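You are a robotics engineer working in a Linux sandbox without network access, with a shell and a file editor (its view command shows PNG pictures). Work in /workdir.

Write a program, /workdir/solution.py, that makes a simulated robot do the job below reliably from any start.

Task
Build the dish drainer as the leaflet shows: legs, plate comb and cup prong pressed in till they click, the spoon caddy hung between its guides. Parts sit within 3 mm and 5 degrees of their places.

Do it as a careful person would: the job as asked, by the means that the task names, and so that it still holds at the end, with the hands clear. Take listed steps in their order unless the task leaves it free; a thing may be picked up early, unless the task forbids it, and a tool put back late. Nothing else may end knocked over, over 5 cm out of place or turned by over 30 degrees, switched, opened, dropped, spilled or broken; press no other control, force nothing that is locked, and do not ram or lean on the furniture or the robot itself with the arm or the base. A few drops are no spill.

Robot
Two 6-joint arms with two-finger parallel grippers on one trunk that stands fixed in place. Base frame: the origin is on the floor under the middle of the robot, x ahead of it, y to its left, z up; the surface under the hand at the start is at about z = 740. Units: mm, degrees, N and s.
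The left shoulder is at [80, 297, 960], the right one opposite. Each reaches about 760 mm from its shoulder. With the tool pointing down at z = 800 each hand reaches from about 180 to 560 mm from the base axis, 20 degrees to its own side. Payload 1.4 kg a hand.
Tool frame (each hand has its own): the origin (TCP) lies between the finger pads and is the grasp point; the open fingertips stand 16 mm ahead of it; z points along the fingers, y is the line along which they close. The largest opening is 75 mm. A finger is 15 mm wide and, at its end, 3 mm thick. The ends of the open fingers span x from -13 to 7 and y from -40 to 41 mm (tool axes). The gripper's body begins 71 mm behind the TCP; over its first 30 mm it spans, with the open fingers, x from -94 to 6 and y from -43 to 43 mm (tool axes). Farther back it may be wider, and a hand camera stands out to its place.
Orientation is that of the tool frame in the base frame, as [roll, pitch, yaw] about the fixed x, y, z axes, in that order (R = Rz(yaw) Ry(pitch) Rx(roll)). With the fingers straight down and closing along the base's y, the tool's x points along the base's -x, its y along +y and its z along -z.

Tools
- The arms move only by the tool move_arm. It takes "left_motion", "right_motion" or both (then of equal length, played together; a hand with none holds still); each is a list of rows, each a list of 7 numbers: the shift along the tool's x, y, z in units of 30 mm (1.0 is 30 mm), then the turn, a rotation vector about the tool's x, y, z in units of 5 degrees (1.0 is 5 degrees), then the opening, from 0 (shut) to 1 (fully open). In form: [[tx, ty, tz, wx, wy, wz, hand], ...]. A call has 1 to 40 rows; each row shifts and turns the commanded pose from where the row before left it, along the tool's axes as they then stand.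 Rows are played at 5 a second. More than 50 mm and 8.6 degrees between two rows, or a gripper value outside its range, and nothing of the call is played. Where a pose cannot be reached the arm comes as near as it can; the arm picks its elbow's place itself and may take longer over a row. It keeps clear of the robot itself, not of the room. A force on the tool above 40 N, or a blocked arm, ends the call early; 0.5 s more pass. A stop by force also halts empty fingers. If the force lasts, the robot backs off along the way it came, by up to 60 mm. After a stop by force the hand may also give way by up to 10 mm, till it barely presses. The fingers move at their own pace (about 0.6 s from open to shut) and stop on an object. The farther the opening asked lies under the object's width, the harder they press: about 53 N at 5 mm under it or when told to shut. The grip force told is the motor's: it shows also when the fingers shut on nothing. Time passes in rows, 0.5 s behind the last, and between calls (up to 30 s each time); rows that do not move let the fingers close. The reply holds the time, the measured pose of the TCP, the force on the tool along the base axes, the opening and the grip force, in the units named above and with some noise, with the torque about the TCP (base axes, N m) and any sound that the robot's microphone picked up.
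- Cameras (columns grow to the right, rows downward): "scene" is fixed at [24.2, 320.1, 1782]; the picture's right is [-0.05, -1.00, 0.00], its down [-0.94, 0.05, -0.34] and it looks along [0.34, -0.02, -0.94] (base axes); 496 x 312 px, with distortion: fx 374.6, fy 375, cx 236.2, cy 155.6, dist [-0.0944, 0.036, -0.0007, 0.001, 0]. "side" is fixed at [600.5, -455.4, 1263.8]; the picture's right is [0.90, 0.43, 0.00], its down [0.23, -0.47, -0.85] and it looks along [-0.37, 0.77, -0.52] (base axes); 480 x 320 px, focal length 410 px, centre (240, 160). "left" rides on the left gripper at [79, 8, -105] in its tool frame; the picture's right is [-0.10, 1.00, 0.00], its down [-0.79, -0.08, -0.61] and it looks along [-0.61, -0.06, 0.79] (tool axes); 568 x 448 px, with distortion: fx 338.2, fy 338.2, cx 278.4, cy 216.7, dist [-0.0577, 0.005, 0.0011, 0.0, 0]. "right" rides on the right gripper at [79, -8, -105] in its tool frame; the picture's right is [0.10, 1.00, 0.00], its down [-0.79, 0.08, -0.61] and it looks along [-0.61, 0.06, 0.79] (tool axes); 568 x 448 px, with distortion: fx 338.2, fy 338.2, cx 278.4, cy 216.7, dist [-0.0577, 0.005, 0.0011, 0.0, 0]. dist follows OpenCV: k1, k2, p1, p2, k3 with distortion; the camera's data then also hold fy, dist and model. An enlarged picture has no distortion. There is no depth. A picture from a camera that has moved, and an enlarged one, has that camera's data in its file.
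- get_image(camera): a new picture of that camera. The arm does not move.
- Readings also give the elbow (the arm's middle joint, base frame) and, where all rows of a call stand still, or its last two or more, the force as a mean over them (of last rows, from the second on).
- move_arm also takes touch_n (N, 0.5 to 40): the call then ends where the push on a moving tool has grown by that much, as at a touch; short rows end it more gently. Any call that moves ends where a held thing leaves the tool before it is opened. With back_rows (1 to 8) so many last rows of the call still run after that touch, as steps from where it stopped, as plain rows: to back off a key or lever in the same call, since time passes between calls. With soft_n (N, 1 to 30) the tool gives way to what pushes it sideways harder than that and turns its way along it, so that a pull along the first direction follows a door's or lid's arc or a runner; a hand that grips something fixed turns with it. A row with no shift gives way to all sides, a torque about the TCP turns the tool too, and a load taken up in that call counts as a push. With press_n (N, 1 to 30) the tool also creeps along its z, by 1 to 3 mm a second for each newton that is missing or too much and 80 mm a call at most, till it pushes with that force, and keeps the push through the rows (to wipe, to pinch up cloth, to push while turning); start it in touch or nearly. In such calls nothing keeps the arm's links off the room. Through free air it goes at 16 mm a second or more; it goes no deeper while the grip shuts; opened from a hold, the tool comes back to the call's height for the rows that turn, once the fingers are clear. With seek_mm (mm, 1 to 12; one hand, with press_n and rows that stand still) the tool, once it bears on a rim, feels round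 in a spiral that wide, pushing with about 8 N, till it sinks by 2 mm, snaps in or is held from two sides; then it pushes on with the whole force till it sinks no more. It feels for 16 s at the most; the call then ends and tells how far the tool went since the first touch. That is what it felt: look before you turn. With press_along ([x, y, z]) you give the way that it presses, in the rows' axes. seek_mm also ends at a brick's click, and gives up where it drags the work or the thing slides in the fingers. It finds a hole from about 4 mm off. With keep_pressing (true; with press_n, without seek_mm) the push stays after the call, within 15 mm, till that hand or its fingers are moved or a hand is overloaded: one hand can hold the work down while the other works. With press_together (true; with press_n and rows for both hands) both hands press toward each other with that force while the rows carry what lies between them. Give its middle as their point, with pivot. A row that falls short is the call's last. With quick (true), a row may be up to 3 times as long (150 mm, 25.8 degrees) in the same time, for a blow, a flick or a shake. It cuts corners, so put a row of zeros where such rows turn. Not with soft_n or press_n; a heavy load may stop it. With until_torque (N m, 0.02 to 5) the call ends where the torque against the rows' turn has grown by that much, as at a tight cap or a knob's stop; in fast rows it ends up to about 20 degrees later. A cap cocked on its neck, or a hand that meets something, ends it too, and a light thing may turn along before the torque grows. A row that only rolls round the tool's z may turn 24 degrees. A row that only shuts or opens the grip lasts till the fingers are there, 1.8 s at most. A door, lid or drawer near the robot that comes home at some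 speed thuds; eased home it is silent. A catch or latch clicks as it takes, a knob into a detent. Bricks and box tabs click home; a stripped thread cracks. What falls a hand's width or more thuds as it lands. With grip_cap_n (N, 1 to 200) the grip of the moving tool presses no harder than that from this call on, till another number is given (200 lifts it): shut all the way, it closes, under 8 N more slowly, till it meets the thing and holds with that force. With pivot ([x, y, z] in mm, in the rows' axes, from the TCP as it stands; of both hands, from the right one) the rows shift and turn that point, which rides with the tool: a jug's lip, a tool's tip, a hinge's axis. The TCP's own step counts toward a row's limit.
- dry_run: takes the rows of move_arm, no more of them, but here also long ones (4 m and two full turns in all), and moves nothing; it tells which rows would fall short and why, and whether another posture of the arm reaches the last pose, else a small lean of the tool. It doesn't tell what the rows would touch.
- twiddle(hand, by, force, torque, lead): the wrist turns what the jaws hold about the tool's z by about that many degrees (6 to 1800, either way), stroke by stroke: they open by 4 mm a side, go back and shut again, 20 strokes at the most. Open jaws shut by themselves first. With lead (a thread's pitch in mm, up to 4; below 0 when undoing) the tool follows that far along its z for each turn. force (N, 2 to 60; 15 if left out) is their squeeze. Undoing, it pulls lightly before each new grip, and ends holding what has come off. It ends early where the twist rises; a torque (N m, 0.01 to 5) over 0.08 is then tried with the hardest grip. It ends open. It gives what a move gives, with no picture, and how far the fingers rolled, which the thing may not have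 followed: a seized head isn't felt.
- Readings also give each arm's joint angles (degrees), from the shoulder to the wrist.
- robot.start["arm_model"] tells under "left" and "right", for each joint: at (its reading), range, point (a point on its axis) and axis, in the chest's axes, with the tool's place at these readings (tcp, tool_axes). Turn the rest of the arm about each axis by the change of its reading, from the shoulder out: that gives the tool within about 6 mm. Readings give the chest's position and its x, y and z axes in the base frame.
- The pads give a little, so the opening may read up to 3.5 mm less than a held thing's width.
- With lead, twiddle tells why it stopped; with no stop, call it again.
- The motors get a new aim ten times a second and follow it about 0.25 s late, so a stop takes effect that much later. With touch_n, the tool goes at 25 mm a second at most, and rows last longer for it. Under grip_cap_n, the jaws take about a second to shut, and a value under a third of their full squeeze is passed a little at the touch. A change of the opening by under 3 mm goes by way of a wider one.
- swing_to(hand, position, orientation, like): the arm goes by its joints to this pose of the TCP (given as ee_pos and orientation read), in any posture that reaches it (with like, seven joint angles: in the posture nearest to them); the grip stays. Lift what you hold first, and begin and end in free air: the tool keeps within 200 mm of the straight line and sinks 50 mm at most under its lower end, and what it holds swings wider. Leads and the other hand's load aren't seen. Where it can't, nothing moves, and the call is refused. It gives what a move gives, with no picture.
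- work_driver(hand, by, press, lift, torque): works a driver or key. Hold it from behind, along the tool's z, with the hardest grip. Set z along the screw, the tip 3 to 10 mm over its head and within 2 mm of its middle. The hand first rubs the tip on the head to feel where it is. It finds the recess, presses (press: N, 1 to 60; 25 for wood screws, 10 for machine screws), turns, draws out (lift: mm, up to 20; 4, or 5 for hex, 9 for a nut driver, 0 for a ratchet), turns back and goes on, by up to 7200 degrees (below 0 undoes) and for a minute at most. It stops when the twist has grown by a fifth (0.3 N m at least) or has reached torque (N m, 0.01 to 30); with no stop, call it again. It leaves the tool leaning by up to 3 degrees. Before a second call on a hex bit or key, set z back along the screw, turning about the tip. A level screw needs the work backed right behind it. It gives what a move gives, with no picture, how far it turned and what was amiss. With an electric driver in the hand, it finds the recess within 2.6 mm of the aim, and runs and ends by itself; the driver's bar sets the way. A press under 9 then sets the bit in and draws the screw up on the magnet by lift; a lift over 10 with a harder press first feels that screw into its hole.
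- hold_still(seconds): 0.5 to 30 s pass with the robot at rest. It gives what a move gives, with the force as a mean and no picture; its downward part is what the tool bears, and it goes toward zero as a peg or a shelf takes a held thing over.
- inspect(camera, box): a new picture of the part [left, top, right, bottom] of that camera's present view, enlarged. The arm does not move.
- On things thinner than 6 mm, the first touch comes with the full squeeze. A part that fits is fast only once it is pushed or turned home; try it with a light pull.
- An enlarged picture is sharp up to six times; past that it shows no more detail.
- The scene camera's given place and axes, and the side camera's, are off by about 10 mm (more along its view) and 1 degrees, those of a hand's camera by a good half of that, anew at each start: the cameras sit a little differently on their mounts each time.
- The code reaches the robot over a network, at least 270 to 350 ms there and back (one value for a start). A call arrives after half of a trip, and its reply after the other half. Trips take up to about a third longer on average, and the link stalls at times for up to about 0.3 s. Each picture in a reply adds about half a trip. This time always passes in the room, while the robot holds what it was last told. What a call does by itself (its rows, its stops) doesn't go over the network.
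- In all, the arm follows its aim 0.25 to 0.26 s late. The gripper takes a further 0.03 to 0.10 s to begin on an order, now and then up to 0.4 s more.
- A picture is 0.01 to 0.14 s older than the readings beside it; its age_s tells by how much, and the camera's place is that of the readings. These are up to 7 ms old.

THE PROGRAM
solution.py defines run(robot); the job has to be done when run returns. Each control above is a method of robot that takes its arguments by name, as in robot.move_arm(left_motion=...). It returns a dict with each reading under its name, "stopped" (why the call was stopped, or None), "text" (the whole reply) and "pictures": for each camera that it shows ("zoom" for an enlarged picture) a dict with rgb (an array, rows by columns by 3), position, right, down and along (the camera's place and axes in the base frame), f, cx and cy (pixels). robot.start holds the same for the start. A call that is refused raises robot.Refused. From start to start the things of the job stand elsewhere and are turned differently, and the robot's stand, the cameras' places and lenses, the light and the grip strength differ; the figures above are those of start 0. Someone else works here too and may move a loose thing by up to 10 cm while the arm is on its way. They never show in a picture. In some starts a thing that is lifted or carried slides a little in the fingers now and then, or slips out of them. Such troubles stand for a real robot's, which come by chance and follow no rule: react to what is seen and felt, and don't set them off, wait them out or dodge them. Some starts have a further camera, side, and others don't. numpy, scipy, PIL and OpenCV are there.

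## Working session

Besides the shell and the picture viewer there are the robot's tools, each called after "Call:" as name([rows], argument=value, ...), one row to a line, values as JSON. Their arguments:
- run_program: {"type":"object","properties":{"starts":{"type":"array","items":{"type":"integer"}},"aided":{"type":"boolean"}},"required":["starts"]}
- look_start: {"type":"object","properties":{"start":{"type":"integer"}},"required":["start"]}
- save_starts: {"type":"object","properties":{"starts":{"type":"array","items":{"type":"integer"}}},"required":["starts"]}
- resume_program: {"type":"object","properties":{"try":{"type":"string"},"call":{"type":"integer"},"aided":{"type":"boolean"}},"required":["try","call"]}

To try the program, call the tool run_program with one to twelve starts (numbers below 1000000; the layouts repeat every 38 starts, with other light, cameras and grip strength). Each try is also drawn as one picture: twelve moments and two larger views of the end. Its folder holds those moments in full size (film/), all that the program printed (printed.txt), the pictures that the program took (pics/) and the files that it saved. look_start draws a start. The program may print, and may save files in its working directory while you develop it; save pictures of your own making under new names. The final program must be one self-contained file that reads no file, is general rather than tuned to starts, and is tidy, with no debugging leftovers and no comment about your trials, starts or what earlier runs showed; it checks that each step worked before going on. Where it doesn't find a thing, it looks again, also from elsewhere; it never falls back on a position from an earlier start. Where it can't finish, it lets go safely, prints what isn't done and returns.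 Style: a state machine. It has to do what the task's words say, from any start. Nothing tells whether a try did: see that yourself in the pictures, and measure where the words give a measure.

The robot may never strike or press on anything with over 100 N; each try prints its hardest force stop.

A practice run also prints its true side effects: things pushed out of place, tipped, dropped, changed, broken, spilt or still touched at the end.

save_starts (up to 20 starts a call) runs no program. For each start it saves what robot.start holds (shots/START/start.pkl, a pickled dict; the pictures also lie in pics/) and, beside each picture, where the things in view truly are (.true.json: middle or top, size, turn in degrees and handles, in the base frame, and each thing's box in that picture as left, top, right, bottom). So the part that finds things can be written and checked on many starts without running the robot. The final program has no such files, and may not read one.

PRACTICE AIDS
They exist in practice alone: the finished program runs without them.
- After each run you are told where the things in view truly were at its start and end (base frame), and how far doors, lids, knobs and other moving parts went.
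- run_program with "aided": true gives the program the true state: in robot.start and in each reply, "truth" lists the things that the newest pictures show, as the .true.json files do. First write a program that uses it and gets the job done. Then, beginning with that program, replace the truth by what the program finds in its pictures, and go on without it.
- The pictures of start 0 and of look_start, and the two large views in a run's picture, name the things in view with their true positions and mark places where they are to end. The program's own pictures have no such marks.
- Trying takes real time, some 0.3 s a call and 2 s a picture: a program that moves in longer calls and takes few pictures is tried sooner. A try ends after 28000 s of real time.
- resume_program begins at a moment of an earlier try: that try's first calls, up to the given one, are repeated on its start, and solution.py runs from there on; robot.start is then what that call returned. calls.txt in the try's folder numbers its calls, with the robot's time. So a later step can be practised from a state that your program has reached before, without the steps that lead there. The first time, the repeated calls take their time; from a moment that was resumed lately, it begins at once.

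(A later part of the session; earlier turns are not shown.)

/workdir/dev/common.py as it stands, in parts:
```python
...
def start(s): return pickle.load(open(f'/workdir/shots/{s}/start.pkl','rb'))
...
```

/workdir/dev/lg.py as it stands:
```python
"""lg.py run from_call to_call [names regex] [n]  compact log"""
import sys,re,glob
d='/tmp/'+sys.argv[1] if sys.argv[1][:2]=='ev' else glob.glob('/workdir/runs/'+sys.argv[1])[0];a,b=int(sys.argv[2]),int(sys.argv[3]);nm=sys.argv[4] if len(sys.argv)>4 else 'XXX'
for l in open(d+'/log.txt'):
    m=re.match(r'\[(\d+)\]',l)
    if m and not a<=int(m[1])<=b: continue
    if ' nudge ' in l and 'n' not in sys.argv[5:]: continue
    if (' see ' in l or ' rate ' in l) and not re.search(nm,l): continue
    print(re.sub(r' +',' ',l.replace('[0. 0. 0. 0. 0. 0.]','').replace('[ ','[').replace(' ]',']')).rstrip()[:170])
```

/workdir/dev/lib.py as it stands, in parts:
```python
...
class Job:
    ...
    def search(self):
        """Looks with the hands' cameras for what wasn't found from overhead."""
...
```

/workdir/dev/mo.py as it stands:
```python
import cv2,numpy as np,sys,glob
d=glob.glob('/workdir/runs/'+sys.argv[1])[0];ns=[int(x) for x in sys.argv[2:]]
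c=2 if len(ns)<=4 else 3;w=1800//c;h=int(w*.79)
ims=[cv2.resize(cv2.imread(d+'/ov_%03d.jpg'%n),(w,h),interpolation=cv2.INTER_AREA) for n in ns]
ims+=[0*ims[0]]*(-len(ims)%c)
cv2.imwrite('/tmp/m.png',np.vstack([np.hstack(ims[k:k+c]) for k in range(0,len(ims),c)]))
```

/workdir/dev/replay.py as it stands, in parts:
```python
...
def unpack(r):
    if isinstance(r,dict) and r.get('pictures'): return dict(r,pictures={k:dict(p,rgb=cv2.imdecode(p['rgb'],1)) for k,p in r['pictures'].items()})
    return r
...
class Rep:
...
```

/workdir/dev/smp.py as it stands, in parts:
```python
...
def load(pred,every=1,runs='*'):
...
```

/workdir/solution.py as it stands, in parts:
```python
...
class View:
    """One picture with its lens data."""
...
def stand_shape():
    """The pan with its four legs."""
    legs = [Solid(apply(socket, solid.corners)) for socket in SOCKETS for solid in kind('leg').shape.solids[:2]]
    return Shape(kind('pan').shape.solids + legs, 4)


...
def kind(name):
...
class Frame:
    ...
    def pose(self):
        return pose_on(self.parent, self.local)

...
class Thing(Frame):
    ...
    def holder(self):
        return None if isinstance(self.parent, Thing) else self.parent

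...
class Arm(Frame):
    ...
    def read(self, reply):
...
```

View /tmp/m.png

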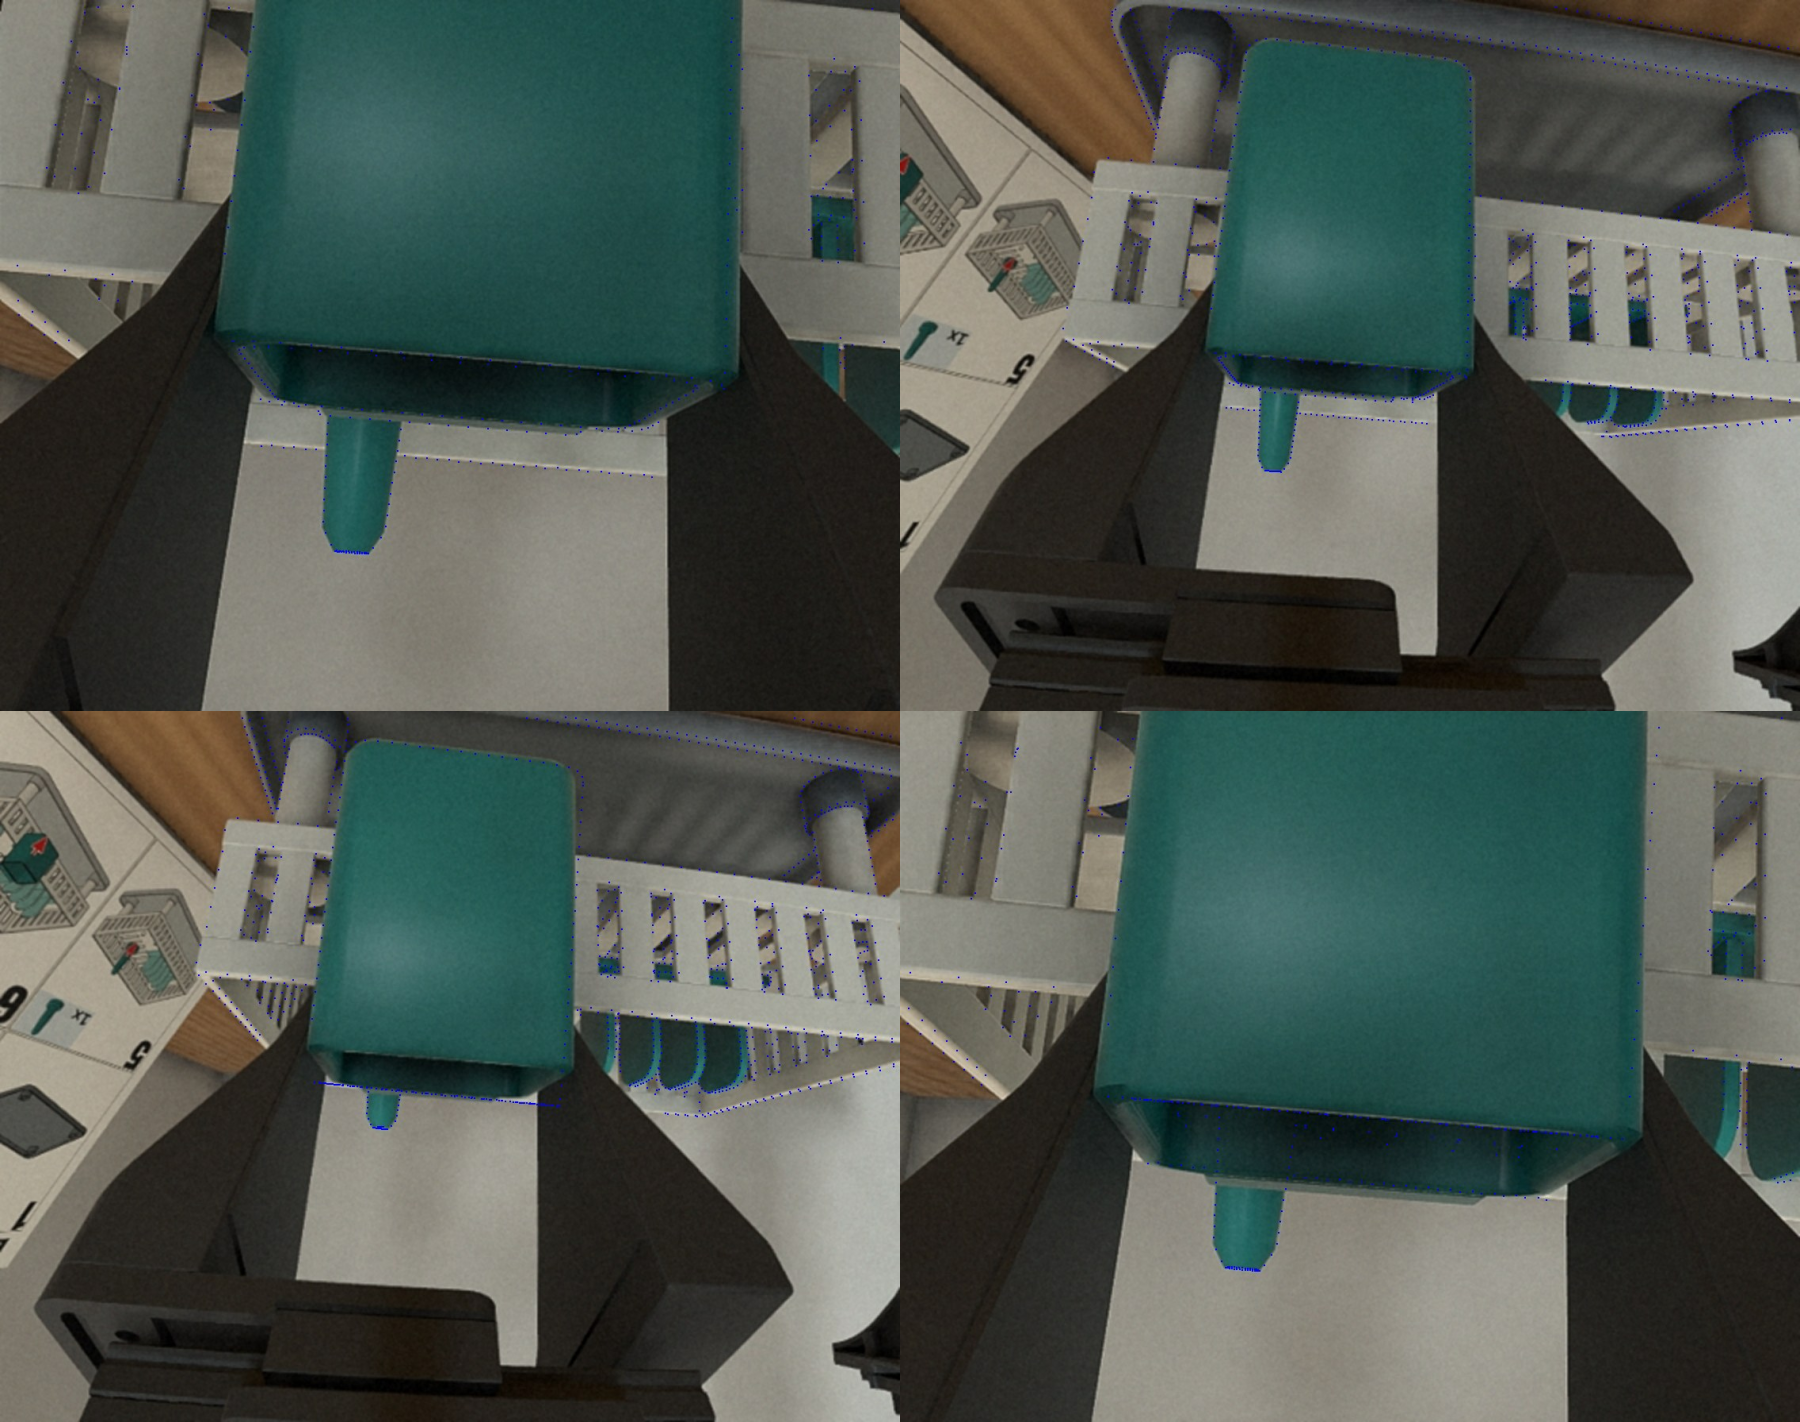

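```bash
cd /workdir; cat src/c_vision.py; sed -n '60,135p' src/e_belief.py
```

```text
# ------------------------------------------------------------------------------------------------------- pictures

# The middle and the half width of each colour in ln(R/G) and ln(B/G).
COLOURS = {'teal': ((-1.3, -0.2), (1.08, 1.0)), 'yellow': ((0.2, -1.8), (0.35, 1.1)),
           'grey': ((0.0, -0.02), (0.24, 0.3)), 'white': ((0.03, -0.06), (0.22, 0.33))}


class View:
    """One picture with its lens data."""

    def __init__(self, picture):
        self.rgb = np.ascontiguousarray(picture['rgb'])
        self.size = np.array(self.rgb.shape[1::-1])
        self.f = np.array([picture['f'], picture.get('fy', picture['f'])])
        self.centre = np.array([picture['cx'], picture['cy']]) - 0.5
        self.dist = np.array(picture.get('dist', np.zeros(5)), float)
        told = np.eye(4)
        told[:3] = np.transpose([picture[key] for key in ('right', 'down', 'along', 'position')])
        self.told = from_move(to_move(told))
        self.smooth = cv2.GaussianBlur(self.rgb.astype(np.float32), (0, 0), 0.8)
        self.grain = float(np.median(norm(self.smooth[::3, 2:] - self.smooth[::3, :-2]))) / 2 + 0.2
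        self.maps = {}

    def project(self, points):
        xy = points[..., :2] / np.maximum(points[..., 2:], 1.0)
        r2 = np.minimum((xy * xy).sum(-1, keepdims=True), 1.6)
        k1, k2, p1, p2, k3 = self.dist
        xy = xy * (1 + r2 * (k1 + r2 * (k2 + r2 * k3)) + 2 * (xy @ (p2, p1))[..., None]) + r2 * (p2, p1)
        return xy * self.f + self.centre

    def shows(self, points):
        pixels = self.project(points)
        return ((pixels > 3) & (pixels < self.size - 4)).all(-1) & (points[..., 2] > 30)

    def likeness(self, colour):
        """A map of how well the pixels have one of the COLOURS, from 0 to 1."""
        middle, width = COLOURS[colour]
        log = np.log(self.smooth + 4)
        alike = np.exp(-norm((log[..., ::2] - log[..., 1:2] - middle) / width) ** 8)
        if colour == 'white':
            alike *= np.minimum(self.smooth[..., 1] / np.percentile(self.smooth[..., 1], 99), 1)
        return alike.astype(np.float32)

    def silhouette(self, solids, pose):
        mask = np.zeros(self.rgb.shape[:2], np.uint8)
        for solid in solids:
            points = apply(pose, solid.corners)
            if points[:, 2].min() > 5:
                cv2.fillConvexPoly(mask, cv2.convexHull(np.rint(self.project(points)).astype(np.int32)), 1)
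        return mask

    def edges_across(self, pixels, normals, reach):
        """Offsets and strengths (0 to 1) of the picture's edges along each normal."""
        steps = np.arange(-reach - 2, reach + 3)
        tangents = normals[:, ::-1] * (1, -1)
        colour = sample(self.smooth, pixels[:, None, None] + steps[:, None, None] * normals[:, None, None]
                        + np.array([-1.5, 0, 1.5])[:, None] * tangents[:, None, None])
        mean = (colour[:, :, 0] + colour[:, :, 1] + colour[:, :, 2]) / 3
        across = norm(mean[:, 2:] - mean[:, :-2]) / 2
        lengthwise = norm(colour[:, 2:-2, 2] - colour[:, 2:-2, 0]) / 3
        left, mid, right = across[:, :-2], across[:, 1:-1], across[:, 2:]
        peak = (mid > left) & (mid >= right) & (lengthwise < 0.45 * mid + 0.5 * self.grain)
        offsets = steps[2:-2] + peak * (right - left) / (2 * abs(2 * mid - left - right) + 1e-6)
        over = np.maximum(mid - 1.5 * self.grain, 0)
        return offsets, peak * over / (over + 2 * self.grain + 1)

    def edge_maps(self, shrink):
        """For eight directions, how near an edge of that direction is, in a reduced picture."""
        if shrink not in self.maps:
            small = cv2.resize(self.smooth, None, fx=1 / shrink, fy=1 / shrink, interpolation=cv2.INTER_AREA)
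            gx, gy = (cv2.Sobel(small, cv2.CV_32F, *order) / 8 for order in ((1, 0), (0, 1)))
            xx, yy, xy = (gx * gx).sum(2), (gy * gy).sum(2), (gx * gy).sum(2)
            size, angle = np.maximum(np.sqrt(xx + yy) - 1.5 * self.grain, 0), 0.5 * np.arctan2(2 * xy, xx - yy)
            size = size / (0.6 * cv2.dilate(size, np.ones((5, 5))) + 0.4 * size + 2 * self.grain + 1)
            maps = [cv2.GaussianBlur(size * np.cos(angle - k * np.pi / 8) ** 16, (0, 0), 0.8) for k in range(8)]
            self.maps[shrink] = np.array([one - 0.5 * cv2.blur(one, (15, 15)) for one in maps])
        return self.maps[shrink]


def sample(image, pixels):
    flat = pixels.reshape(len(pixels), -1, 2).astype(np.float32)
    values = cv2.remap(image, flat, None, cv2.INTER_LINEAR, borderMode=cv2.BORDER_REPLICATE)
    return values.reshape(pixels.shape[:-1] + image.shape[2:])


def peaks(values, count, apart):
    """The highest local maxima of a map, as (value, [column, row])."""
    rows, columns = np.nonzero(values >= cv2.dilate(values, np.ones((2 * apart + 1, 2 * apart + 1))))
    order = np.argsort(-values[rows, columns])[:count]
    return [(values[rows[i], columns[i]], np.array([columns[i], rows[i]])) for i in order]


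class Match:
    """The visible edges of a shape, laid over a picture. Poses are in the camera's frame; blockers are
    (body, pose, margin)."""

    def __init__(self, view, shape, pose, blockers):
        eye = inv(pose)[:3, 3]
        index = shape.seen_edges(eye, np.flatnonzero(view.shows(apply(pose, shape.points))))
        for body, body_pose, margin in blockers:
            back = inv(body_pose)
            index = index[~body.hides(apply(back @ pose, shape.points[index]), back[:3, 3], -margin)]
        self.view, self.points = view, shape.points[index]
        self.pixels = view.project(apply(pose, self.points))
        tangents = 10 * (view.project(apply(pose, self.points + 0.1 * shape.along[index])) - self.pixels)
        scale = norm(tangents) + 1e-9
        self.normals = tangents[:, ::-1] * (1, -1) / scale[:, None]
        plainness = np.where(shape.hollow[index], 0.2, np.where(shape.on_outline(eye, index), 1, 0.5))
        self.weight = np.minimum(scale * shape.length[index] / 4, 1) * plainness
        self.amount = self.weight.sum()
        self.offsets = self.strength = None

    def flow(self, pose, directions):
        """How far each point goes along a direction in the picture for a small move of the thing."""
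        points = apply(pose, self.points)
        slope = directions * self.view.f / points[:, 2:]
        slope = np.c_[slope, -(slope * points[:, :2]).sum(1) / points[:, 2]] @ pose[:3, :3]
        return np.c_[slope, np.radians(np.cross(self.points, slope))]

    def slide(self, radius, shrink, count):
        """Slides the edges over the picture; gives the best (score, shift in pixels)."""
        maps = self.view.edge_maps(shrink)
        pick = np.searchsorted(np.cumsum(self.weight), np.linspace(0, self.amount, 200, endpoint=False))
        bins = np.rint(np.arctan2(self.normals[pick, 1], self.normals[pick, 0]) * 8 / np.pi).astype(int) % 8
        r = int(radius / shrink) + 1
        padded = np.pad(maps, ((0, 0), (r, r + 1), (r, r + 1)))
        sums = np.zeros((2 * r + 1, 2 * r + 1), np.float32)
        for k, (u, v) in zip(bins, ((self.pixels[pick] + 0.5) / shrink).astype(int)):
            sums += padded[k, v:v + 2 * r + 1, u:u + 2 * r + 1]
        return [(value / len(pick), (place - r) * shrink) for value, place in peaks(sums, count, 2)]

    def find_edges(self, reach):
        self.offsets, self.strength = self.view.edges_across(self.pixels, self.normals, reach)

    def residuals(self, pose, blur):
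        """For each point, the gap to the edge that suits it best, and how much that edge counts."""
        moved = ((self.view.project(apply(pose, self.points)) - self.pixels) * self.normals).sum(1)
        gaps = self.offsets - moved[:, None]
        liking = self.strength * np.exp(-0.5 * np.minimum((gaps / blur) ** 2, 50))
        pick = np.arange(len(gaps)), liking.argmax(1)
        return gaps[pick], liking[pick] * self.weight


Fit = namedtuple('Fit', 'score pose information amount')
LEAST_EDGE = 12     # less edge than this, in steps of four pixels, tells nothing
first = itemgetter(0)


def luck(fit):
    """How much of a fit's score may be chance."""
    return 4 / (fit.amount + 10)


def refine(view, shape, guess, cov, blockers, start, blur):
    """Pulls the shape's edges onto the picture's, from coarse to fine, held back by the guess's covariance."""
    pose, stiffness = start, np.linalg.inv(cov)
    for blur in [b for b in (8, 4) if b < 2 * blur] + [2, 1]:
        match = Match(view, shape, pose, blockers)
        if match.amount < LEAST_EDGE / 2:
            return Fit(0.0, pose, np.zeros((6, 6)), 0.0)
        match.find_edges(2 * blur + 2)
        pixels_per_mm = view.f[0] / np.median(apply(pose, match.points)[:, 2])
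        trust = min(1.0, 16 * blur ** 2 / match.amount) / ((0.35 * blur) ** 2 + (0.12 * pixels_per_mm) ** 2)
        for _ in range(5):
            gaps, liking = match.residuals(pose, blur)
            flow = match.flow(pose, match.normals)
            weighted = flow.T * liking * trust
            pull = weighted @ gaps + stiffness @ to_move(inv(pose) @ guess)
            pose = pose @ from_move(np.linalg.solve(weighted @ flow + stiffness, pull))
    score = match.residuals(pose, max(1.0, 0.4 * pixels_per_mm))[1].sum() / (match.amount + 1)
    gone = to_move(inv(guess) @ pose)
    surprise = max(np.sqrt(gone @ stiffness @ gone) - 3, 0)
    return Fit(score - 0.02 * surprise ** 2, pose, weighted @ flow, match.amount)


def fit_shape(view, shape, guess, cov, blockers):
    """The best fit within what the covariance allows; None if the thing is out of sight. Doubt that shifts the
    thing's image is met by sliding that image; doubt that warps it much, by sliding several warped ones."""
    match = Match(view, shape, guess, blockers)
    if match.amount < LEAST_EDGE:
        return None
    flow = np.stack([match.flow(guess, direction) for direction in np.eye(2)], 1)
    mean, root = np.average(flow, 0, match.weight), np.linalg.cholesky(cov)
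    together, warping = mean @ cov @ mean.T, (flow - mean) @ root
    spread = np.sqrt(np.linalg.eigvalsh(together)[1])
    warps, ways = np.linalg.eigh(np.average(warping.transpose(0, 2, 1) @ warping, 0, match.weight))
    wide = warps > 8
    blur = 1 + np.sqrt(np.where(wide, warps / 9, warps).sum())
    starts = [(1.0, guess)]
    if spread > 3:
        gain, starts = cov @ mean.T @ np.linalg.inv(together + np.eye(2)), [(0.0, guess)]
        for steps in itertools.product(np.linspace(-2.4, 2.4, 5), repeat=min(wide.sum(), 2)):
            move = (np.eye(6) - gain @ mean) @ root @ ways[:, 6 - len(steps):] @ steps
            warped = Match(view, shape, guess @ from_move(move), blockers) if steps else match
            if warped.amount >= LEAST_EDGE:
                starts += [(value, guess @ from_move(move + gain @ way))
                           for value, way in warped.slide(min(3.5 * spread, 200), int(np.clip(blur / 2, 2, 4)), 3)]
    starts = sorted(starts, key=first, reverse=True)[:3 + 3 * wide.any()]
    best = max((refine(view, shape, guess, cov, blockers, start, blur)
                for value, start in starts if value >= 0.8 * starts[0][0]), key=first)
    return best._replace(score=best.score - 0.08 * wide.any())
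        self.name, self.lens = name, view
        self.moment, self.views = None, []
        if arm is None:
            super().__init__(belief, None, view.told, (10, 10, 15, 1, 1, 1))
        else:
            super().__init__(belief, arm, inv(arm.read_pose) @ view.told, (4, 4, 10, 0.4, 0.4, 0.4))


class Thing(Frame):
    def __init__(self, belief, name):
        super().__init__(belief, None, np.eye(4), np.zeros(6))
        self.name, self.kind, self.shape = name, kind(name), kind(name).shape
        self.found = self.fitted = self.ambiguous = self.dropped = False
        self.failed_carries = []
        self.looks = 0      # how often the hand's camera has seen it sit the same way in that hand

    def centre(self):
        return apply(self.pose(), self.shape.centre)

    def covers(self, points):
        """Whether the points are within the thing's outline, seen from above."""
        return self.found & (abs(apply(inv(self.pose()), points)[..., :2]) < self.shape.high[:2]).all(-1)

    def spread(self, sideways, up, tilt, turn):
        """A covariance in the thing's own axes, from uncertainties about its centre in the room's."""
        slope = adjoint(inv(self.pose()) @ shift(*self.centre())) * (sideways, sideways, up, tilt, tilt, turn)
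        if len(self.kind.turns) > 2:
            slope[5] = 0
        return slope @ slope.T

    def holder(self):
        return None if isinstance(self.parent, Thing) else self.parent

    def unsettle(self, cov):
        """Allows for the thing, and what it is fitted to, having moved."""
        self.looks = 0
        if self.fitted:
            self.parent.unsettle(adjoint(self.local) @ cov @ adjoint(self.local).T)
        else:
            self.belief.cov[self.slot, self.slot] += cov

    def jostle(self):
        self.unsettle(self.spread(0.7, 0, 0, 0.3))

    def put(self, parent, local, *sigmas):
        """Forgets where the thing was; what it is fitted to comes along."""
        self.found = True
        if self.fitted:
            self.parent.put(parent, local @ inv(self.local), *sigmas)
        else:
            self.parent, self.local, self.looks = parent, local, 0
            self.belief.restate(self.slot, np.zeros((6, len(self.belief.cov))), self.spread(*sigmas))

    def ride_on(self, parent, *sigmas):
        """Hands the thing to another parent, where it is."""
        self.belief.restate(self.slot, self.belief.sensitivity(self, parent), self.spread(*sigmas))
        self.looks = 0
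        self.parent, self.local = parent, self.pose() if parent is None else inv(parent.pose()) @ self.pose()

    def turn_over(self, turn):
        """Takes the thing to lie another way round."""
        slope = adjoint(inv(turn)) @ np.eye(len(self.belief.cov))[self.slot]
        self.local, self.ambiguous = self.local @ turn, False
        self.belief.restate(self.slot, slope, self.spread(2, 2, 3, 3))

    def feel(self, support, seat, sigmas):
        """Takes in that touch puts the thing at this pose on the support, as far as the sigmas say."""
        slope = self.belief.sensitivity(self, support)
        cov = slope @ self.belief.cov @ slope.T + 1e-4 * np.eye(6)
        gap = to_move(inv(self.pose()) @ pose_on(support, seat))
        noise = np.diag(np.square(sigmas))
        self.belief.learn(slope, cov, cov @ np.linalg.solve(cov + noise, gap), np.linalg.inv(noise))


def pose_on(support, seat):
    return seat if support is None else support.pose() @ seat
```

```bash
cd /workdir/dev; cat replay.py sl.py; cat t_alias.py | head -40; sed -n '40,112p' ../src/b_shapes.py; ls -d ../runs/*/rec.pkl | wc -l; nproc; df -h /workdir /tmp | cat
```

```text
"""replay.py run : replays the run's own solution.py on its recording; saves events.pkl (for evs.py)"""
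import sys,os,pickle,glob,cv2,numpy as np
def unpack(r):
    if isinstance(r,dict) and r.get('pictures'): return dict(r,pictures={k:dict(p,rgb=cv2.imdecode(p['rgb'],1)) for k,p in r['pictures'].items()})
    return r
class End(BaseException): pass
class Rep:
    class Refused(Exception): pass
    def __init__(s,d,stop=None): s.start=d['start'];s.log=d['log'];s.i=0;s.stop=stop
    def __getattr__(s,name):
        def g(**k):
            if name=='dry_run' and not(s.i<len(s.log) and s.log[s.i][0]==name): return dict(text='')
            if s.i>=len(s.log) or s.i==s.stop: raise End()
            n,kk,r=s.log[s.i];s.i+=1
            if n==name=='move_arm' and len(list(k.values())[0])!=len(list(kk.values())[0]): n,kk,r=s.log[s.i];s.i+=1
            assert n==name,(s.i,n,name)
            if isinstance(r,str): raise s.Refused(r)
            return unpack(r)
        return g
def load_run(run,stop=None):
    d=glob.glob('/workdir/runs/'+run)[0];src=open(d+'/solution.py').read().split('# ---- development wrapper')[0]
    G={'__name__':'sol'};exec(compile(src,'sol','exec'),G)
    return d,G,Rep(pickle.load(open(d+'/rec.pkl','rb')),stop)
def job_at(run,stop):
    d,G,R=load_run(run,stop);J=G['Job'](R)
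    try: J.run()
    except End: pass
    return G,J,R
if __name__=='__main__':
  for run in sys.argv[1:]:
    d,G,R=load_run(run,int(os.environ.get('STOP',0)) or None);J=G['Job'](R);S=J.scene;ev=[];depth=[0]
    def enc(x):
        if isinstance(x,G['Frame']): return ('F',S.belief.frames.index(x))
        if isinstance(x,G['View']): return ('V',x.call)
        if x is S: return ('S',0)
        if x is J.finder: return ('D',0)
        return ('X',x)
    vi=G['View'].__init__
    def init(s,p): vi(s,p);s.call=R.i
    G['View'].__init__=init
    def wrap(c,n):
        f=getattr(G[c],n)
        def g(*a,**k):
            top=depth[0]==0;i0=R.i;depth[0]+=1
            try: r=f(*a,**k)
            finally: depth[0]-=1
            if top: ev.append((i0,R.i,n,[enc(x) for x in a],k,[(t.found,t.fitted) for t in S.things],a[0].command if n=='take' else None))
            return r
        setattr(G[c],n,g)
    for c,ns in dict(Arm='take',Scene='observe_all observe see_fingers',Finder='find',Thing='ride_on feel jostle put').items():
        for n in ns.split(): wrap(c,n)
    p=G['Arm'].push;pushes=[]
    def push(a,goal,point,force):
        c0=a.command
        try: p(a,goal,point,force)
        finally:
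            c=c0
            for r in R.log[R.i-1][1][a.hand+'_motion']: c=c@G['from_move'](np.r_[np.array(r[:3])*30,np.array(r[3:6])*5])
            m=G['to_move'](G['inv'](a.read_pose)@c)
            if force>10: print(run,R.i,J.part.name,force,'lean %.0f'%(180-G['tilt_of'](a.pose())),'off %.0f %.0f'%(G['norm'](m[:3]),G['norm'](m[3:])),(G['solve_joints'](a.hand,c)-a.joints).round(0),a.force,a.sounds,'BLOCKED'*bool(a.reply['stopped']))
    if os.environ.get('PUSH'): G['Arm'].push=push
    try: J.run()
    except End: pass
    pickle.dump(ev,open(d+'/events.pkl','wb'))
"""sl.py RUNGLOB : in-hand jumps and NO/?? sightings of held things"""
import re,glob,sys,numpy as np
for f in sorted(glob.glob('/workdir/runs/'+sys.argv[1]+'/log.txt')):
    st=''
    for l in open(f):
        if 'STATE' in l: st=l.split()[2]
        m=re.search(r'see (left|right) (\w+)\* (\S+) (.*?) \[(.*?)\]',l)
        if m:
            v=np.array(m[5].split(),float)
            if m[3]!='ok' or np.linalg.norm(v[:3])>(6 if st=='grip' else 3) or np.linalg.norm(v[3:])>(6 if st=='grip' else 3): print(f.split('/')[3][4:],l.split()[0],st,m[1],m[2],m[3],m[4],v)
import sys,io,contextlib,numpy as np
from replay import *
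for run in sys.argv[1:]:
    d,G,R=load_run(run);J=G['Job'](R);S=J.scene;ob=G['Scene'].observe;out=[]
    def observe(S,c,v,th):
        if th is S.comb and not th.fitted and (f:=S.fit(c,v,th)):
            cov=S.doubt(c,th)+th.spread(*((2,2,3,.5) if th.holder() else (2.5,.5,1,2)))
            a=[G['fit_shape'](v,th.shape,G['inv'](c.pose())@th.pose()@G['shift'](w),cov,S.blockers(c,th)) for w in (0,-22,22)]
            s=max(f.score,a[0].score if a[0].score>f.score+.06 else 0)
            m=max([x.score*min(1.1*x.amount/(f.amount+1),1)-max(s,.33)-G['luck'](x) for x in a[1:] if x]+[-1])
            out.append('%s%d'%('*' if th.holder() else 't' if J.part is th else '',m*100))
        if S.comb.fitted: raise End()
        return ob(S,c,v,th)
    G['Scene'].observe=observe
    try:
        with contextlib.redirect_stdout(io.StringIO()): J.run()
    except End: pass
    print(run,*out,flush=True)

def box(x0, x1, y0, y1, z0, z1, hole=None):
    return Solid(list(itertools.product((x0, x1), (y0, y1), (z0, z1))), hole)


def lathe(profile, x=0.0, y=0.0, hole=None, sides=24):
    """A round piece from (radius, height) pairs."""
    angles = np.arange(sides) * 2 * np.pi / sides
    return Solid([(x + r * np.cos(a), y + r * np.sin(a), z) for r, z in profile for a in angles], hole)


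def tube(outer, inner, z0, z1, x, y):
    return lathe([(outer, z0), (outer, z1)], x, y, lathe([(inner, z0), (inner, z1)], x, y))


def rounded(half_x, half_y, radius, z0, z1, hole=None):
    return Solid([(sx * (half_x - radius + radius * np.cos(a)), sy * (half_y - radius + radius * np.sin(a)), z)
                  for sx in (-1, 1) for sy in (-1, 1) for a in np.linspace(0, np.pi / 2, 5) for z in (z0, z1)], hole)


class Body:
    """A union of solids."""

    def __init__(self, solids):
        self.solids = solids
        self.corners = np.vstack([solid.corners for solid in solids])
        self.low, self.high = self.corners.min(0), self.corners.max(0)
        self.centre = (self.low + self.high) / 2
        self.radius = norm(self.corners - self.centre).max()
        self.bounds = box(*np.c_[self.low, self.high].ravel())

    def outside_by(self, points):
        return np.min([solid.outside_by(points) for solid in self.solids], axis=0)

    def hides(self, points, eye, shrink=0.15):
        points, eye = points.astype(np.float32), eye.astype(np.float32)
        hidden = self.bounds.hides(points, eye, shrink)
        free = np.flatnonzero(hidden)
        for solid in self.solids if len(free) else ():
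            free = free[~solid.hides(points[free], eye, shrink)]
        hidden[free] = False
        return hidden


class Shape(Body):
    """A body with points along the edges that a camera can see."""

    def __init__(self, solids, step, outline_only=False):
        super().__init__(solids)
        rows = []
        for solid in solids:
            for sign, piece in ((1, solid), (-1, solid.hole)):
                for a, b, n1, n2 in (piece.edges if piece else ()):
                    length = norm(b - a)
                    count = max(1, round(length / step))
                    rest = (*(b - a) / length, *sign * n1, *sign * n2, length / count)
                    rows += [(*a + (b - a) * (k + 0.5) / count, *rest) for k in range(count)]
        points, along, n1, n2, length = np.split(np.array(rows), (3, 6, 9, 12), axis=1)
        filled = sum(self.outside_by(points + 0.3 * (np.cos(a) * n1 + np.sin(a) * np.cross(along, n1))) < 0
                     for a in (np.arange(24) + 0.5) * np.pi / 12)
        sharp = (n1 * n2).sum(1) < 0.8
        keep = (filled > 0) & (filled < 24) & ~(sharp & (filled == 12))
        self.points, self.along, self.n1, self.n2 = points[keep], along[keep], n1[keep], n2[keep]
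        self.sharp, self.length, self.hollow = sharp[keep] & (not outline_only), length[keep, 0], filled[keep] > 14
        self.cloud = self.points[np.unique(self.points // 5, axis=0, return_index=True)[1]]

    def on_outline(self, eye, index):
        to_eye = eye - self.points[index]
        return ((to_eye * self.n1[index]).sum(1) > 0) != ((to_eye * self.n2[index]).sum(1) > 0)

    def seen_edges(self, eye, index):
        index = index[self.sharp[index] | self.on_outline(eye, index)]
        return index[~self.hides(self.points[index], eye)]
139
2
Filesystem      Size  Used Avail Use% Mounted on
/dev/vda        252G   19G   63G  24% /
/dev/vda        252G   19G   63G  24% /
```

```bash
cd /workdir/dev; (python sl.py '02[4-8]*'; python sl.py '03*') | cut -c1-150
```

```text
start74 [418] carry right caddy ?? 0.37/161 0.34/162 0.34/162 [0. 0. 0. 0. 0. 0.]
start81 [418] carry right caddy ok 0.35/164 0.45/164 0.45/163 [-0.8  0.5 -4.1  0.5  0.6 -0.2]
start81 [420] set_down right caddy ok 0.28/164 0.46/164 0.36/163 [ 1.7 -2.5 -3.1 -1.2 -1.2 -0.5]
start84 [250] carry left basket ok 0.35/478 0.55/504 0.55/505 [ 0.1 -0.3 -4.6 -0.3  0.2  0. ]
start87 [365] grip right caddy ok 0.26/174 0.47/164 0.49/164 [-0.1  0.3 -8.3  0.3 -0.1  0.2]
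start88 [402] carry right caddy ?? 0.37/166 0.41/166 0.39/172 [0. 0. 0. 0. 0. 0.]
start88 [428] grip left caddy ?? 0.33/183 0.35/183 0.35/183 [0. 0. 0. 0. 0. 0.]
start89 [296] carry right comb ok 0.28/378 0.51/385 0.51/385 [ 0.1 -2.4 -5.8 -3.5 -0.1  0.2]
start89 [410] carry right caddy ?? 0.36/161 0.33/173 0.33/173 [0. 0. 0. 0. 0. 0.]
start90 [417] set_down right caddy ?? 0.28/163 0.36/160 0.38/164 [0. 0. 0. 0. 0. 0.]
start90 [432] carry right caddy ?? 0.29/163 0.40/160 0.41/160 [0. 0. 0. 0. 0. 0.]
start90 [434] set_down right caddy ?? 0.27/161 0.40/168 0.37/163 [0. 0. 0. 0. 0. 0.]
start90 [447] carry right caddy ?? 0.29/163 0.37/160 0.40/160 [0. 0. 0. 0. 0. 0.]
start90 [449] set_down right caddy ?? 0.29/162 0.36/162 0.42/164 [0. 0. 0. 0. 0. 0.]
start90 [462] carry right caddy ?? 0.28/163 0.37/161 0.39/161 [0. 0. 0. 0. 0. 0.]
start90 [464] set_down right caddy ?? 0.28/161 0.41/165 0.37/163 [0. 0. 0. 0. 0. 0.]
start90 [477] carry right caddy ?? 0.27/163 0.37/162 0.39/161 [0. 0. 0. 0. 0. 0.]
start90 [479] set_down right caddy ok 0.28/162 0.43/164 0.34/162 [-0.4 -3.1 -6.4 -1.9  0.3 -0.3]
start91 [466] seat left caddy ok 0.45/143 0.60/137 0.56/143 [-2.   2.2 -1.   2.2  1.5 -1. ]
start101 [480] grip left caddy ok 0.32/165 0.42/165 0.42/164 [ 1.   2.5 -6.9  2.  -0.5 -0.7]
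start106 [337] grip left comb ok -0.01/376 0.62/375 0.62/375 [-0.4  2.2 -6.3 -0.   0.1  0.5]
start106 [609] seat right caddy ok 0.45/93 0.61/81 0.61/80 [ 0.1  1.3 -3.   5.8  1.5 -2.8]
start108 [54] grip left leg ok 0.25/89 0.34/70 0.48/70 [  1.8   0.2 -13.3   0.3   0.    0. ]
start109 [417] carry left caddy ok 0.16/192 0.42/190 0.46/190 [-0.  -5.9 -6.8 -5.8  0.1  0.3]
start67 [277] grip left basket ok 0.19/578 0.14/613 0.53/649 [ -6.7   3.7 -22.    2.7   0.5  -0.2]
start67 [342] grip right comb ok 0.25/375 0.62/376 0.62/376 [ 0.  -2.7 -5.4 -2.9 -0.1  0.2]
start67 [432] grip right caddy ok 0.31/150 0.33/158 0.47/164 [ -0.6   1.6 -13.    1.1   0.3   0.6]
start108 [53] grip left leg NO 0.14/99 0.31/70 0.21/73 [0. 0. 0. 0. 0. 0.]
start108 [66] carry left leg ok 0.08/97 0.39/71 0.55/70 [ -1.2  -1.3 -13.3  -0.3   0.3   0. ]
start111 [313] grip right comb ok -0.48/159 0.61/160 0.62/160 [-1.3 -0.4 -7.3  0.  -0.3  0. ]
start111 [593] carry right caddy ok 0.23/150 0.39/157 0.41/132 [-1.   3.1 -3.1  3.3  0.5 -0.2]
start111 [595] seat right caddy ok 0.32/157 0.41/156 0.49/116 [ 2.2  6.1 -1.8  2.  -0.4 -2.1]
start112 [298] carry right comb ok 0.39/363 0.61/369 0.61/369 [ 0.  -1.4 -3.4 -2.1 -0.   0.1]
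start112 [341] grip right prong ok 0.38/83 0.64/90 0.65/90 [-0.1  0.2 -6.9  0.1 -1.   0. ]
start60 [523] carry left caddy ok 0.20/195 0.48/195 0.48/195 [ 1.2 -0.  -3.8 -2.  -1.1  0.5]
start111 [242] grip left basket NO 0.12/587 0.21/423 0.18/295 [0. 0. 0. 0. 0. 0.]
start111 [485] carry right caddy ok 0.26/155 0.40/155 0.48/114 [-0.1  0.3 -6.3 -1.3  0.3  0. ]
start111 [570] carry left caddy ok 0.31/152 0.51/157 0.50/157 [-0.6  0.3 -5.2  0.5  0.3 -0. ]
start121 [282] carry left comb ok 0.41/379 0.50/381 0.50/380 [ 0.1 -1.5 -3.7 -2.8 -0.1  0. ]
start121 [361] grip right caddy ok 0.28/161 0.50/162 0.54/163 [-0.1  3.7 -9.2  2.5 -0.3 -0. ]
start201 [235] carry left basket ok 0.31/455 0.46/476 0.47/479 [-0.7 -0.3 -6.4 -0.2  0.7  0.2]
start126 [459] carry left basket ok 0.28/626 0.55/650 0.56/651 [-0.5  0.3 -7.2  0.2  0.6  0. ]
start126 [461] carry left basket ok 0.31/652 0.55/684 0.55/684 [-0.8  0.6 -6.7  0.6  0.6 -0.1]
start126 [481] carry left basket ok 0.19/685 0.52/701 0.57/703 [-2.   1.7 -9.6  2.   1.1 -0.3]
start126 [540] carry left basket ok 0.34/547 0.51/576 0.52/576 [ 0.5 -0.1 -5.6 -0.   0.1 -0. ]
start126 [597] grip right comb ?? 0.31/164 0.33/164 0.19/162 [0. 0. 0. 0. 0. 0.]
start126 [599] carry right comb ?? 0.31/165 0.31/164 0.31/164 [0. 0. 0. 0. 0. 0.]
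start126 [602] set_down right comb ?? 0.30/166 0.33/166 0.22/163 [0. 0. 0. 0. 0. 0.]
start127 [367] grip right comb ok 0.13/382 0.63/383 0.64/383 [ 0.8 -1.5 -6.5 -2.1 -0.   0.2]
start127 [504] grip right caddy ok 0.30/173 0.51/164 0.55/164 [-0.  -3.1 -7.5  0.1 -0.3  0. ]
start128 [786] carry left caddy ok 0.16/178 0.52/169 0.52/171 [-0.  -3.4 -3.2 -3.8  0.  -0. ]
start129 [517] carry right caddy ok 0.26/161 0.35/164 0.46/164 [ -1.1  -0.2 -11.1  -0.7   0.8   0.1]
start200 [357] grip left comb ?? 0.30/160 0.31/148 0.32/136 [0. 0. 0. 0. 0. 0.]
start200 [359] carry left comb ?? 0.32/160 0.35/148 0.35/133 [0. 0. 0. 0. 0. 0.]
start200 [362] seat left comb ok 0.40/122 0.38/134 0.40/121 [ 5.6 -1.9  0.7  0.6 -2.3 -0.9]
start200 [364] seat left comb NO 0.11/78 0.35/41 0.43/45 [0. 0. 0. 0. 0. 0.]
start200 [372] carry left comb NO 0.13/90 0.27/86 0.28/85 [0. 0. 0. 0. 0. 0.]
start137 [414] carry right comb ok 0.39/374 0.58/379 0.58/379 0.40/376 0.44/363 [ 0.2 -0.4 -3.8 -1.2 -0.3  0.3]
start137 [532] carry right caddy ok 0.19/195 0.40/194 0.40/194 [-0.4 -4.  -2.9 -3.4  0.3 -0.2]
start137 [548] set_down right caddy NO 0.18/193 0.36/192 0.36/192 [0. 0. 0. 0. 0. 0.]
start140 [304] grip left basket ok 0.29/475 0.51/485 0.54/484 [-0.6  1.9 -8.1  1.3  0.9  0.2]
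start143 [527] seat right caddy ok 0.46/143 0.40/145 0.53/133 [  1.  -14.9  -6.8 -17.8  -0.6  -0.4]
start144 [365] seat left basket ok 0.26/605 0.57/640 0.57/640 [-0.5  0.  -6.5 -0.   0.1 -0. ]
start144 [600] seat right caddy ok 0.21/142 0.47/132 0.47/122 [-0.9 -7.5  0.8 -8.3  0.9  0.2]
start144 [604] seat right caddy ok 0.50/114 0.56/109 0.61/108 [ 0.8 -5.1 -8.4 -3.7 -1.1 -0.2]
```

```bash
cd /workdir/dev; cat > hs.py <<'E'
"""last free lowering before each release of the caddy/basket"""
import re,glob,sys
out=[]
for f in sorted(glob.glob('/workdir/runs/0[23]*/log.txt')):
    if f.split('/')[3]<'024': continue
    last=None;st=''
    for l in open(f):
        if ' lower ' in l and ' None ' in l: last=l
        if 'STATE release '+sys.argv[1] in l and st=='seat':
            m=re.search(r'lower (\w+) None.*F \[(.*?)\] h (\S+)',last);out.append('%s:%s%.1f/%.0f'%(f.split('/')[3][9:],m[1][0],float(m[3]),float(m[2].split()[2])))
        if 'STATE' in l: st=l.split()[2]
print(*out)
E
python hs.py caddy; echo; python hs.py basket; python lg.py 033_start137 526 560 caddy | grep -v GONE | cut -c1-150
```

```text
72:F0.8/6 74:F0.4/5 81:F0.3/4 82:F0.8/6 83:F0.9/4 84:F0.8/5 87:F1.2/7 88:F0.5/8 89:F1.0/6 90:F1.0/7 91:F1.1/5 92:F0.4/7 100:F0.1/3 101:F0.1/8 102:F0.8/5 103:F-0.1/5 104:F1.6/7 93:F0.1/8 94:F0.7/5 95:F0.6/6 96:F1.1/7 97:F0.4/6 98:F-0.8/8 99:F0.1/6 106:F2.5/4 107:F0.3/4 109:F0.7/7 110:F0.3/3 67:F0.4/5 108:F-0.5/5 111:F-0.1/5 112:F-1.1/5 113:F0.9/5 60:F1.5/6 100:F0.8/3 110:F0.8/4 111:F1.2/4 114:F1.6/5 115:F0.5/3 116:F0.7/6 117:F1.1/2 118:F0.5/5 119:F-0.5/4 120:F0.5/6 121:F0.6/6 122:F-0.0/5 200:F0.4/4 201:F0.4/6 208:F0.5/5 200:F0.3/5 124:F0.2/3 125:F0.8/6 126:F3.7/4 127:F1.0/4 128:F2.4/6 129:F0.4/4 130:F0.7/8 200:F0.8/4 136:F-0.3/5 138:F-0.8/4 139:F0.4/5 140:F1.0/3 141:F0.9/7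 142:F0.6/5 143:T-3.4/1 144:T-3.0/0 144:T-3.2/1 145:F0.9/4

72:F2.8/5 74:F2.5/5 81:F0.9/6 82:F1.5/5 83:F1.3/4 84:F2.2/4 87:F0.1/4 88:F1.6/4 89:F0.9/5 90:F0.4/6 91:F2.7/4 92:F0.8/5 100:F0.8/4 101:F0.9/6 102:F0.6/5 103:F0.0/4 104:F1.5/6 93:F-0.1/6 94:F3.1/5 95:F0.8/4 96:F0.9/4 97:F1.0/4 98:F0.6/4 99:F0.5/5 106:F0.7/4 107:F1.0/4 108:F1.5/4 109:F-0.1/5 110:F0.8/4 67:F1.7/4 108:F1.6/4 111:F0.9/6 112:F1.9/5 113:F0.9/4 60:F0.6/4 100:F0.8/-0 110:F1.4/4 111:F1.8/5 114:F0.3/6 115:F0.4/4 116:F1.2/5 117:F1.1/5 118:F1.9/5 119:F2.1/6 120:F1.3/5 121:F0.4/4 122:F0.3/6 200:F0.8/4 201:F0.1/7 208:F2.2/4 200:F0.8/4 124:F2.6/4 125:F2.1/6 126:F0.8/4 127:F2.2/4 128:F0.2/4 129:F0.5/5 130:F1.5/4 200:F1.0/4 136:F0.4/5 137:F2.2/5 138:F2.0/4 139:F1.2/4 140:F0.4/6 141:F-0.5/4 142:F1.9/4 143:F-0.9/5 144:F7.7/4 145:F0.4/4
[530] FIND scene basket True [435.5 109.3 844.] 0.01
[530] STATE search caddy t=898
[530] STATE examine caddy t=898
[530] STATE choose caddy t=898
[530] SITS basket True [-0. 0.1 0.1 -0.1 0. -0.]
[530] PLAN caddy right 12.37 lean 5.3 [0. -5. 65.8] w 55 False [303.6 -22.1 740.]
[530] STATE carry caddy t=898
[530] PLAN caddy right 12.37 lean 5.3 [0. -5. 65.8] w 55 False [303.6 -22.1 740.]
[531] MOVED pan 22
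[532] see right caddy* ok 0.19/195 0.40/194 0.40/194 [-0.4 -4. -2.9 -3.4 0.3 -0.2] T [0.3 -5.6 3.2]
[535] SETBACK the basket is not where it was
[535] STATE recover caddy t=912
[536] STATE survey caddy t=920
[541] FIND scene basket True [436.1 108.2 844.] 0.01
[541] STATE search caddy t=925
[541] STATE examine caddy t=925
[541] STATE choose caddy t=925
[541] SITS basket True [-0. 0.1 0.2 -0.1 0. -0.]
[541] PLAN caddy right 14.09 lean 1.94 [0.1 -5. 68.6] w 55 False [274.1 -50. 740.]
[541] STATE carry caddy t=925
[541] PLAN caddy right 14.09 lean 1.94 [0.1 -5. 68.6] w 55 False [274.1 -50. 740.]
[543] see right caddy* ok 0.46/194 0.38/194 0.38/194 [-0. 0. -0. 0. -0. -0.1] T [0.8 -6.8 2.8]
[546] STATE set_down caddy t=940
[548] see right caddy* NO 0.18/193 0.36/192 0.36/192 T [-1.9 -7. 6.2]
[548] SETBACK the caddy is not in the hand as it should be
[548] STATE recover caddy t=947
[549] STATE survey caddy t=951
[550] EXTRA {'stopped': 'stopped in row 18 (right hand): the held thing left the tool; the commanded pose is now the measured one', 'heard': 'thud'}
[551] SETBACK stopped in row 18 (right hand): the held thing left the tool; the commanded pose is now the measured one
[551] STATE recover caddy t=958
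[552] width 11.9 [-0.1 0. 0.1]
[553] STATE survey caddy t=964
[560] rate scene caddy 0.96
[560] rate scene caddy 0.84
[560] rate scene caddy 0.75
[560] rate scene caddy 0.72
[560] rate scene caddy 0.77
[560] rate scene caddy 0.77
[560] FIND scene caddy True [340.5 -521.1 769.5] 90.34
[560] STATE search caddy t=968
[560] STATE examine caddy t=968
```

```bash
cd /workdir/dev; mkdir -p /workdir/snap; cat > snap.py <<'E'
"""snap.py RUN... : replays (with harness) and pickles the scene before/after each in-hand look -> /workdir/snap/RUN.pkl"""
import sys,os,io,pickle,types,glob,contextlib,cv2,numpy as np
from replay import Rep,End
def dumps(G,obj):
    class P(pickle.Pickler):
        def persistent_id(s,o):
            if isinstance(o,G['Kind']): return ('kind',o.name)
            if isinstance(o,G['Shape']):
                return ('shape',next((n for n in 'tray leaflet basket pan comb caddy prong leg'.split() if G['kind'](n).shape is o),'stand'))
            if isinstance(o,G['View']): return ('view',o.call)
            if type(o).__name__=='Rec' or isinstance(o,dict) and 'left_ee_pos' in o: return ('none',0)
    b=io.BytesIO();P(b).dump(obj);return b.getvalue()
_c={}
def loads(lib,run,data):
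    from replay import unpack
    if _c.get('run')!=run: _c.update(run=run,rec=pickle.load(open('/workdir/runs/%s/rec.pkl'%run,'rb')),v={})
    rec=_c['rec']
    class U(pickle.Unpickler):
        def persistent_load(s,p):
            k,n=p
            if k=='kind': return lib.kind(n)
            if k=='shape': return _c.setdefault('stand',None) or _c.update(stand=lib.stand_shape()) or _c['stand'] if n=='stand' else lib.kind(n).shape
            if k=='view':
                if isinstance(n,str): 
                    if n not in _c['v']: _c['v'][n]=lib.View(rec['start']['pictures'][n])
                    return _c['v'][n]
                return lib.View(list(unpack(rec['log'][n-1][2])['pictures'].values())[0])
    return U(io.BytesIO(data)).load()
if __name__=='__main__':
  os.environ['REPLAY']='1';os.makedirs('/tmp/snap%d'%os.getpid());os.chdir('/tmp/snap%d'%os.getpid())
  for run in sys.argv[1:]:
    d='/workdir/runs/'+run;M=types.ModuleType('lib');sys.modules['lib']=M;G=M.__dict__
    exec(compile(open(d+'/solution.py').read(),'sol','exec'),G);G['_draw']=lambda *a:0
    R=Rep(pickle.load(open(d+'/rec.pkl','rb')));out=[]
    def hook(G=G,R=R,out=out):
        vi=G['View'].__init__;ob=G['Scene'].observe
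        def init(s,p): vi(s,p);s.call=R.i or next(k for k,q in R.start['pictures'].items() if q is p)
        G['View'].__init__=init
        def observe(S,c,v,th):
            mine=th.holder() is not None and th.holder() is c.parent
            if mine: b=dumps(G,(S,c,v,th))
            r=ob(S,c,v,th)
            if mine:
                st=next((l.split()[2] for l in G['_LOG'][::-1] if ' STATE ' in l),'')
                out.append(dict(call=v.call,name=th.name,state=st,before=b,after=G['inv'](c.pose())@th.pose(),res=r,T=G['_terr'](th),zoom=v.f[0]>1.05*c.lens.f[0]))
            return r
        G['Scene'].observe=observe
    hook()
    try:
        with contextlib.redirect_stdout(io.StringIO()): G['run'](R)
    except End: pass
    pickle.dump(out,open('/workdir/snap/%s.pkl'%run,'wb'));print(run,len(out),R.i,len(R.log),flush=True)
E
export OMP_NUM_THREADS=1 OPENBLAS_NUM_THREADS=1 PYTHONPATH=/workdir/dev
(cd ../runs; ls -d 033_start14[34] 033_start137 025_* 033_start13[689] 024_start9* 024_start8[189] ) > /tmp/l1; (cd ../runs; ls -d 028_* 032_* 033_start14[0125]) > /tmp/l2
nohup python snap.py $(cat /tmp/l1) > /tmp/s1.out 2>&1 &
nohup python snap.py $(cat /tmp/l2) > /tmp/s2.out 2>&1 &
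sleep 200; cat /tmp/s1.out /tmp/s2.out; cat t_res.py
```

```text
Traceback (most recent call last):
  File "/workdir/dev/snap.py", line 2, in <module>
    import sys,os,io,pickle,types,glob,contextlib,cv2,numpy as np
ModuleNotFoundError: No module named 'cv2'
Traceback (most recent call last):
  File "/workdir/dev/snap.py", line 2, in <module>
    import sys,os,io,pickle,types,glob,contextlib,cv2,numpy as np
ModuleNotFoundError: No module named 'cv2'
"""rescue planning for random lying parts"""
from t_plan import *
import resource
rng=np.random.default_rng(int(sys.argv[2]) if sys.argv[2:] else 0)
for i in range(int(sys.argv[3]) if sys.argv[3:] else 10):
    s=int(rng.integers(38));S,P=setup(s);n=sys.argv[1]
    for l,g in zip(S.legs[n=='leg':],SOCKETS): l.put(S.pan,g,1,1,1,1);l.fitted=True
    part=S.legs[0] if n=='leg' else getattr(S,n)
    if n!='leg':
        go(S,P,S.basket,S.goals(S.basket))
        for o in S.inserts[:S.inserts.index(part)]: o.put(*S.goals(o)[0],1,1,1,1);o.fitted=True
    while True:
        a=rng.random()**2;c=(1-a)*part.centre()+a*S.pan.centre()+rng.normal(0,45,3)
        fl=S.basket.pose()[2,3]+5 if S.basket.covers(c) else 744 if S.tray.covers(c) or S.pan.covers(c) else 740
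        k=1+rng.integers(len(part.kind.rests)-1);pose=resting(part.shape,part.kind.rests[k],*c[:2],fl,rng.uniform(0,360))
        cl=P.cloud(part);gap=part.shape.outside_by(apply(inv(pose),cl[cl[:,2]>fl+1])).min()
        if gap>0 and P.over_table(c): break
    part.put(None,pose,1,1,1,1);t=time.time()
    print(s,c[:2].round(),fl,'rest',k,'gap %.0f'%gap,go(S,P,part,[g for g in S.free_seats(part) if g[0] is not S.tray]),'%.0fs'%(time.time()-t),resource.getrusage(0).ru_maxrss//1000,'MB',flush=True)
```

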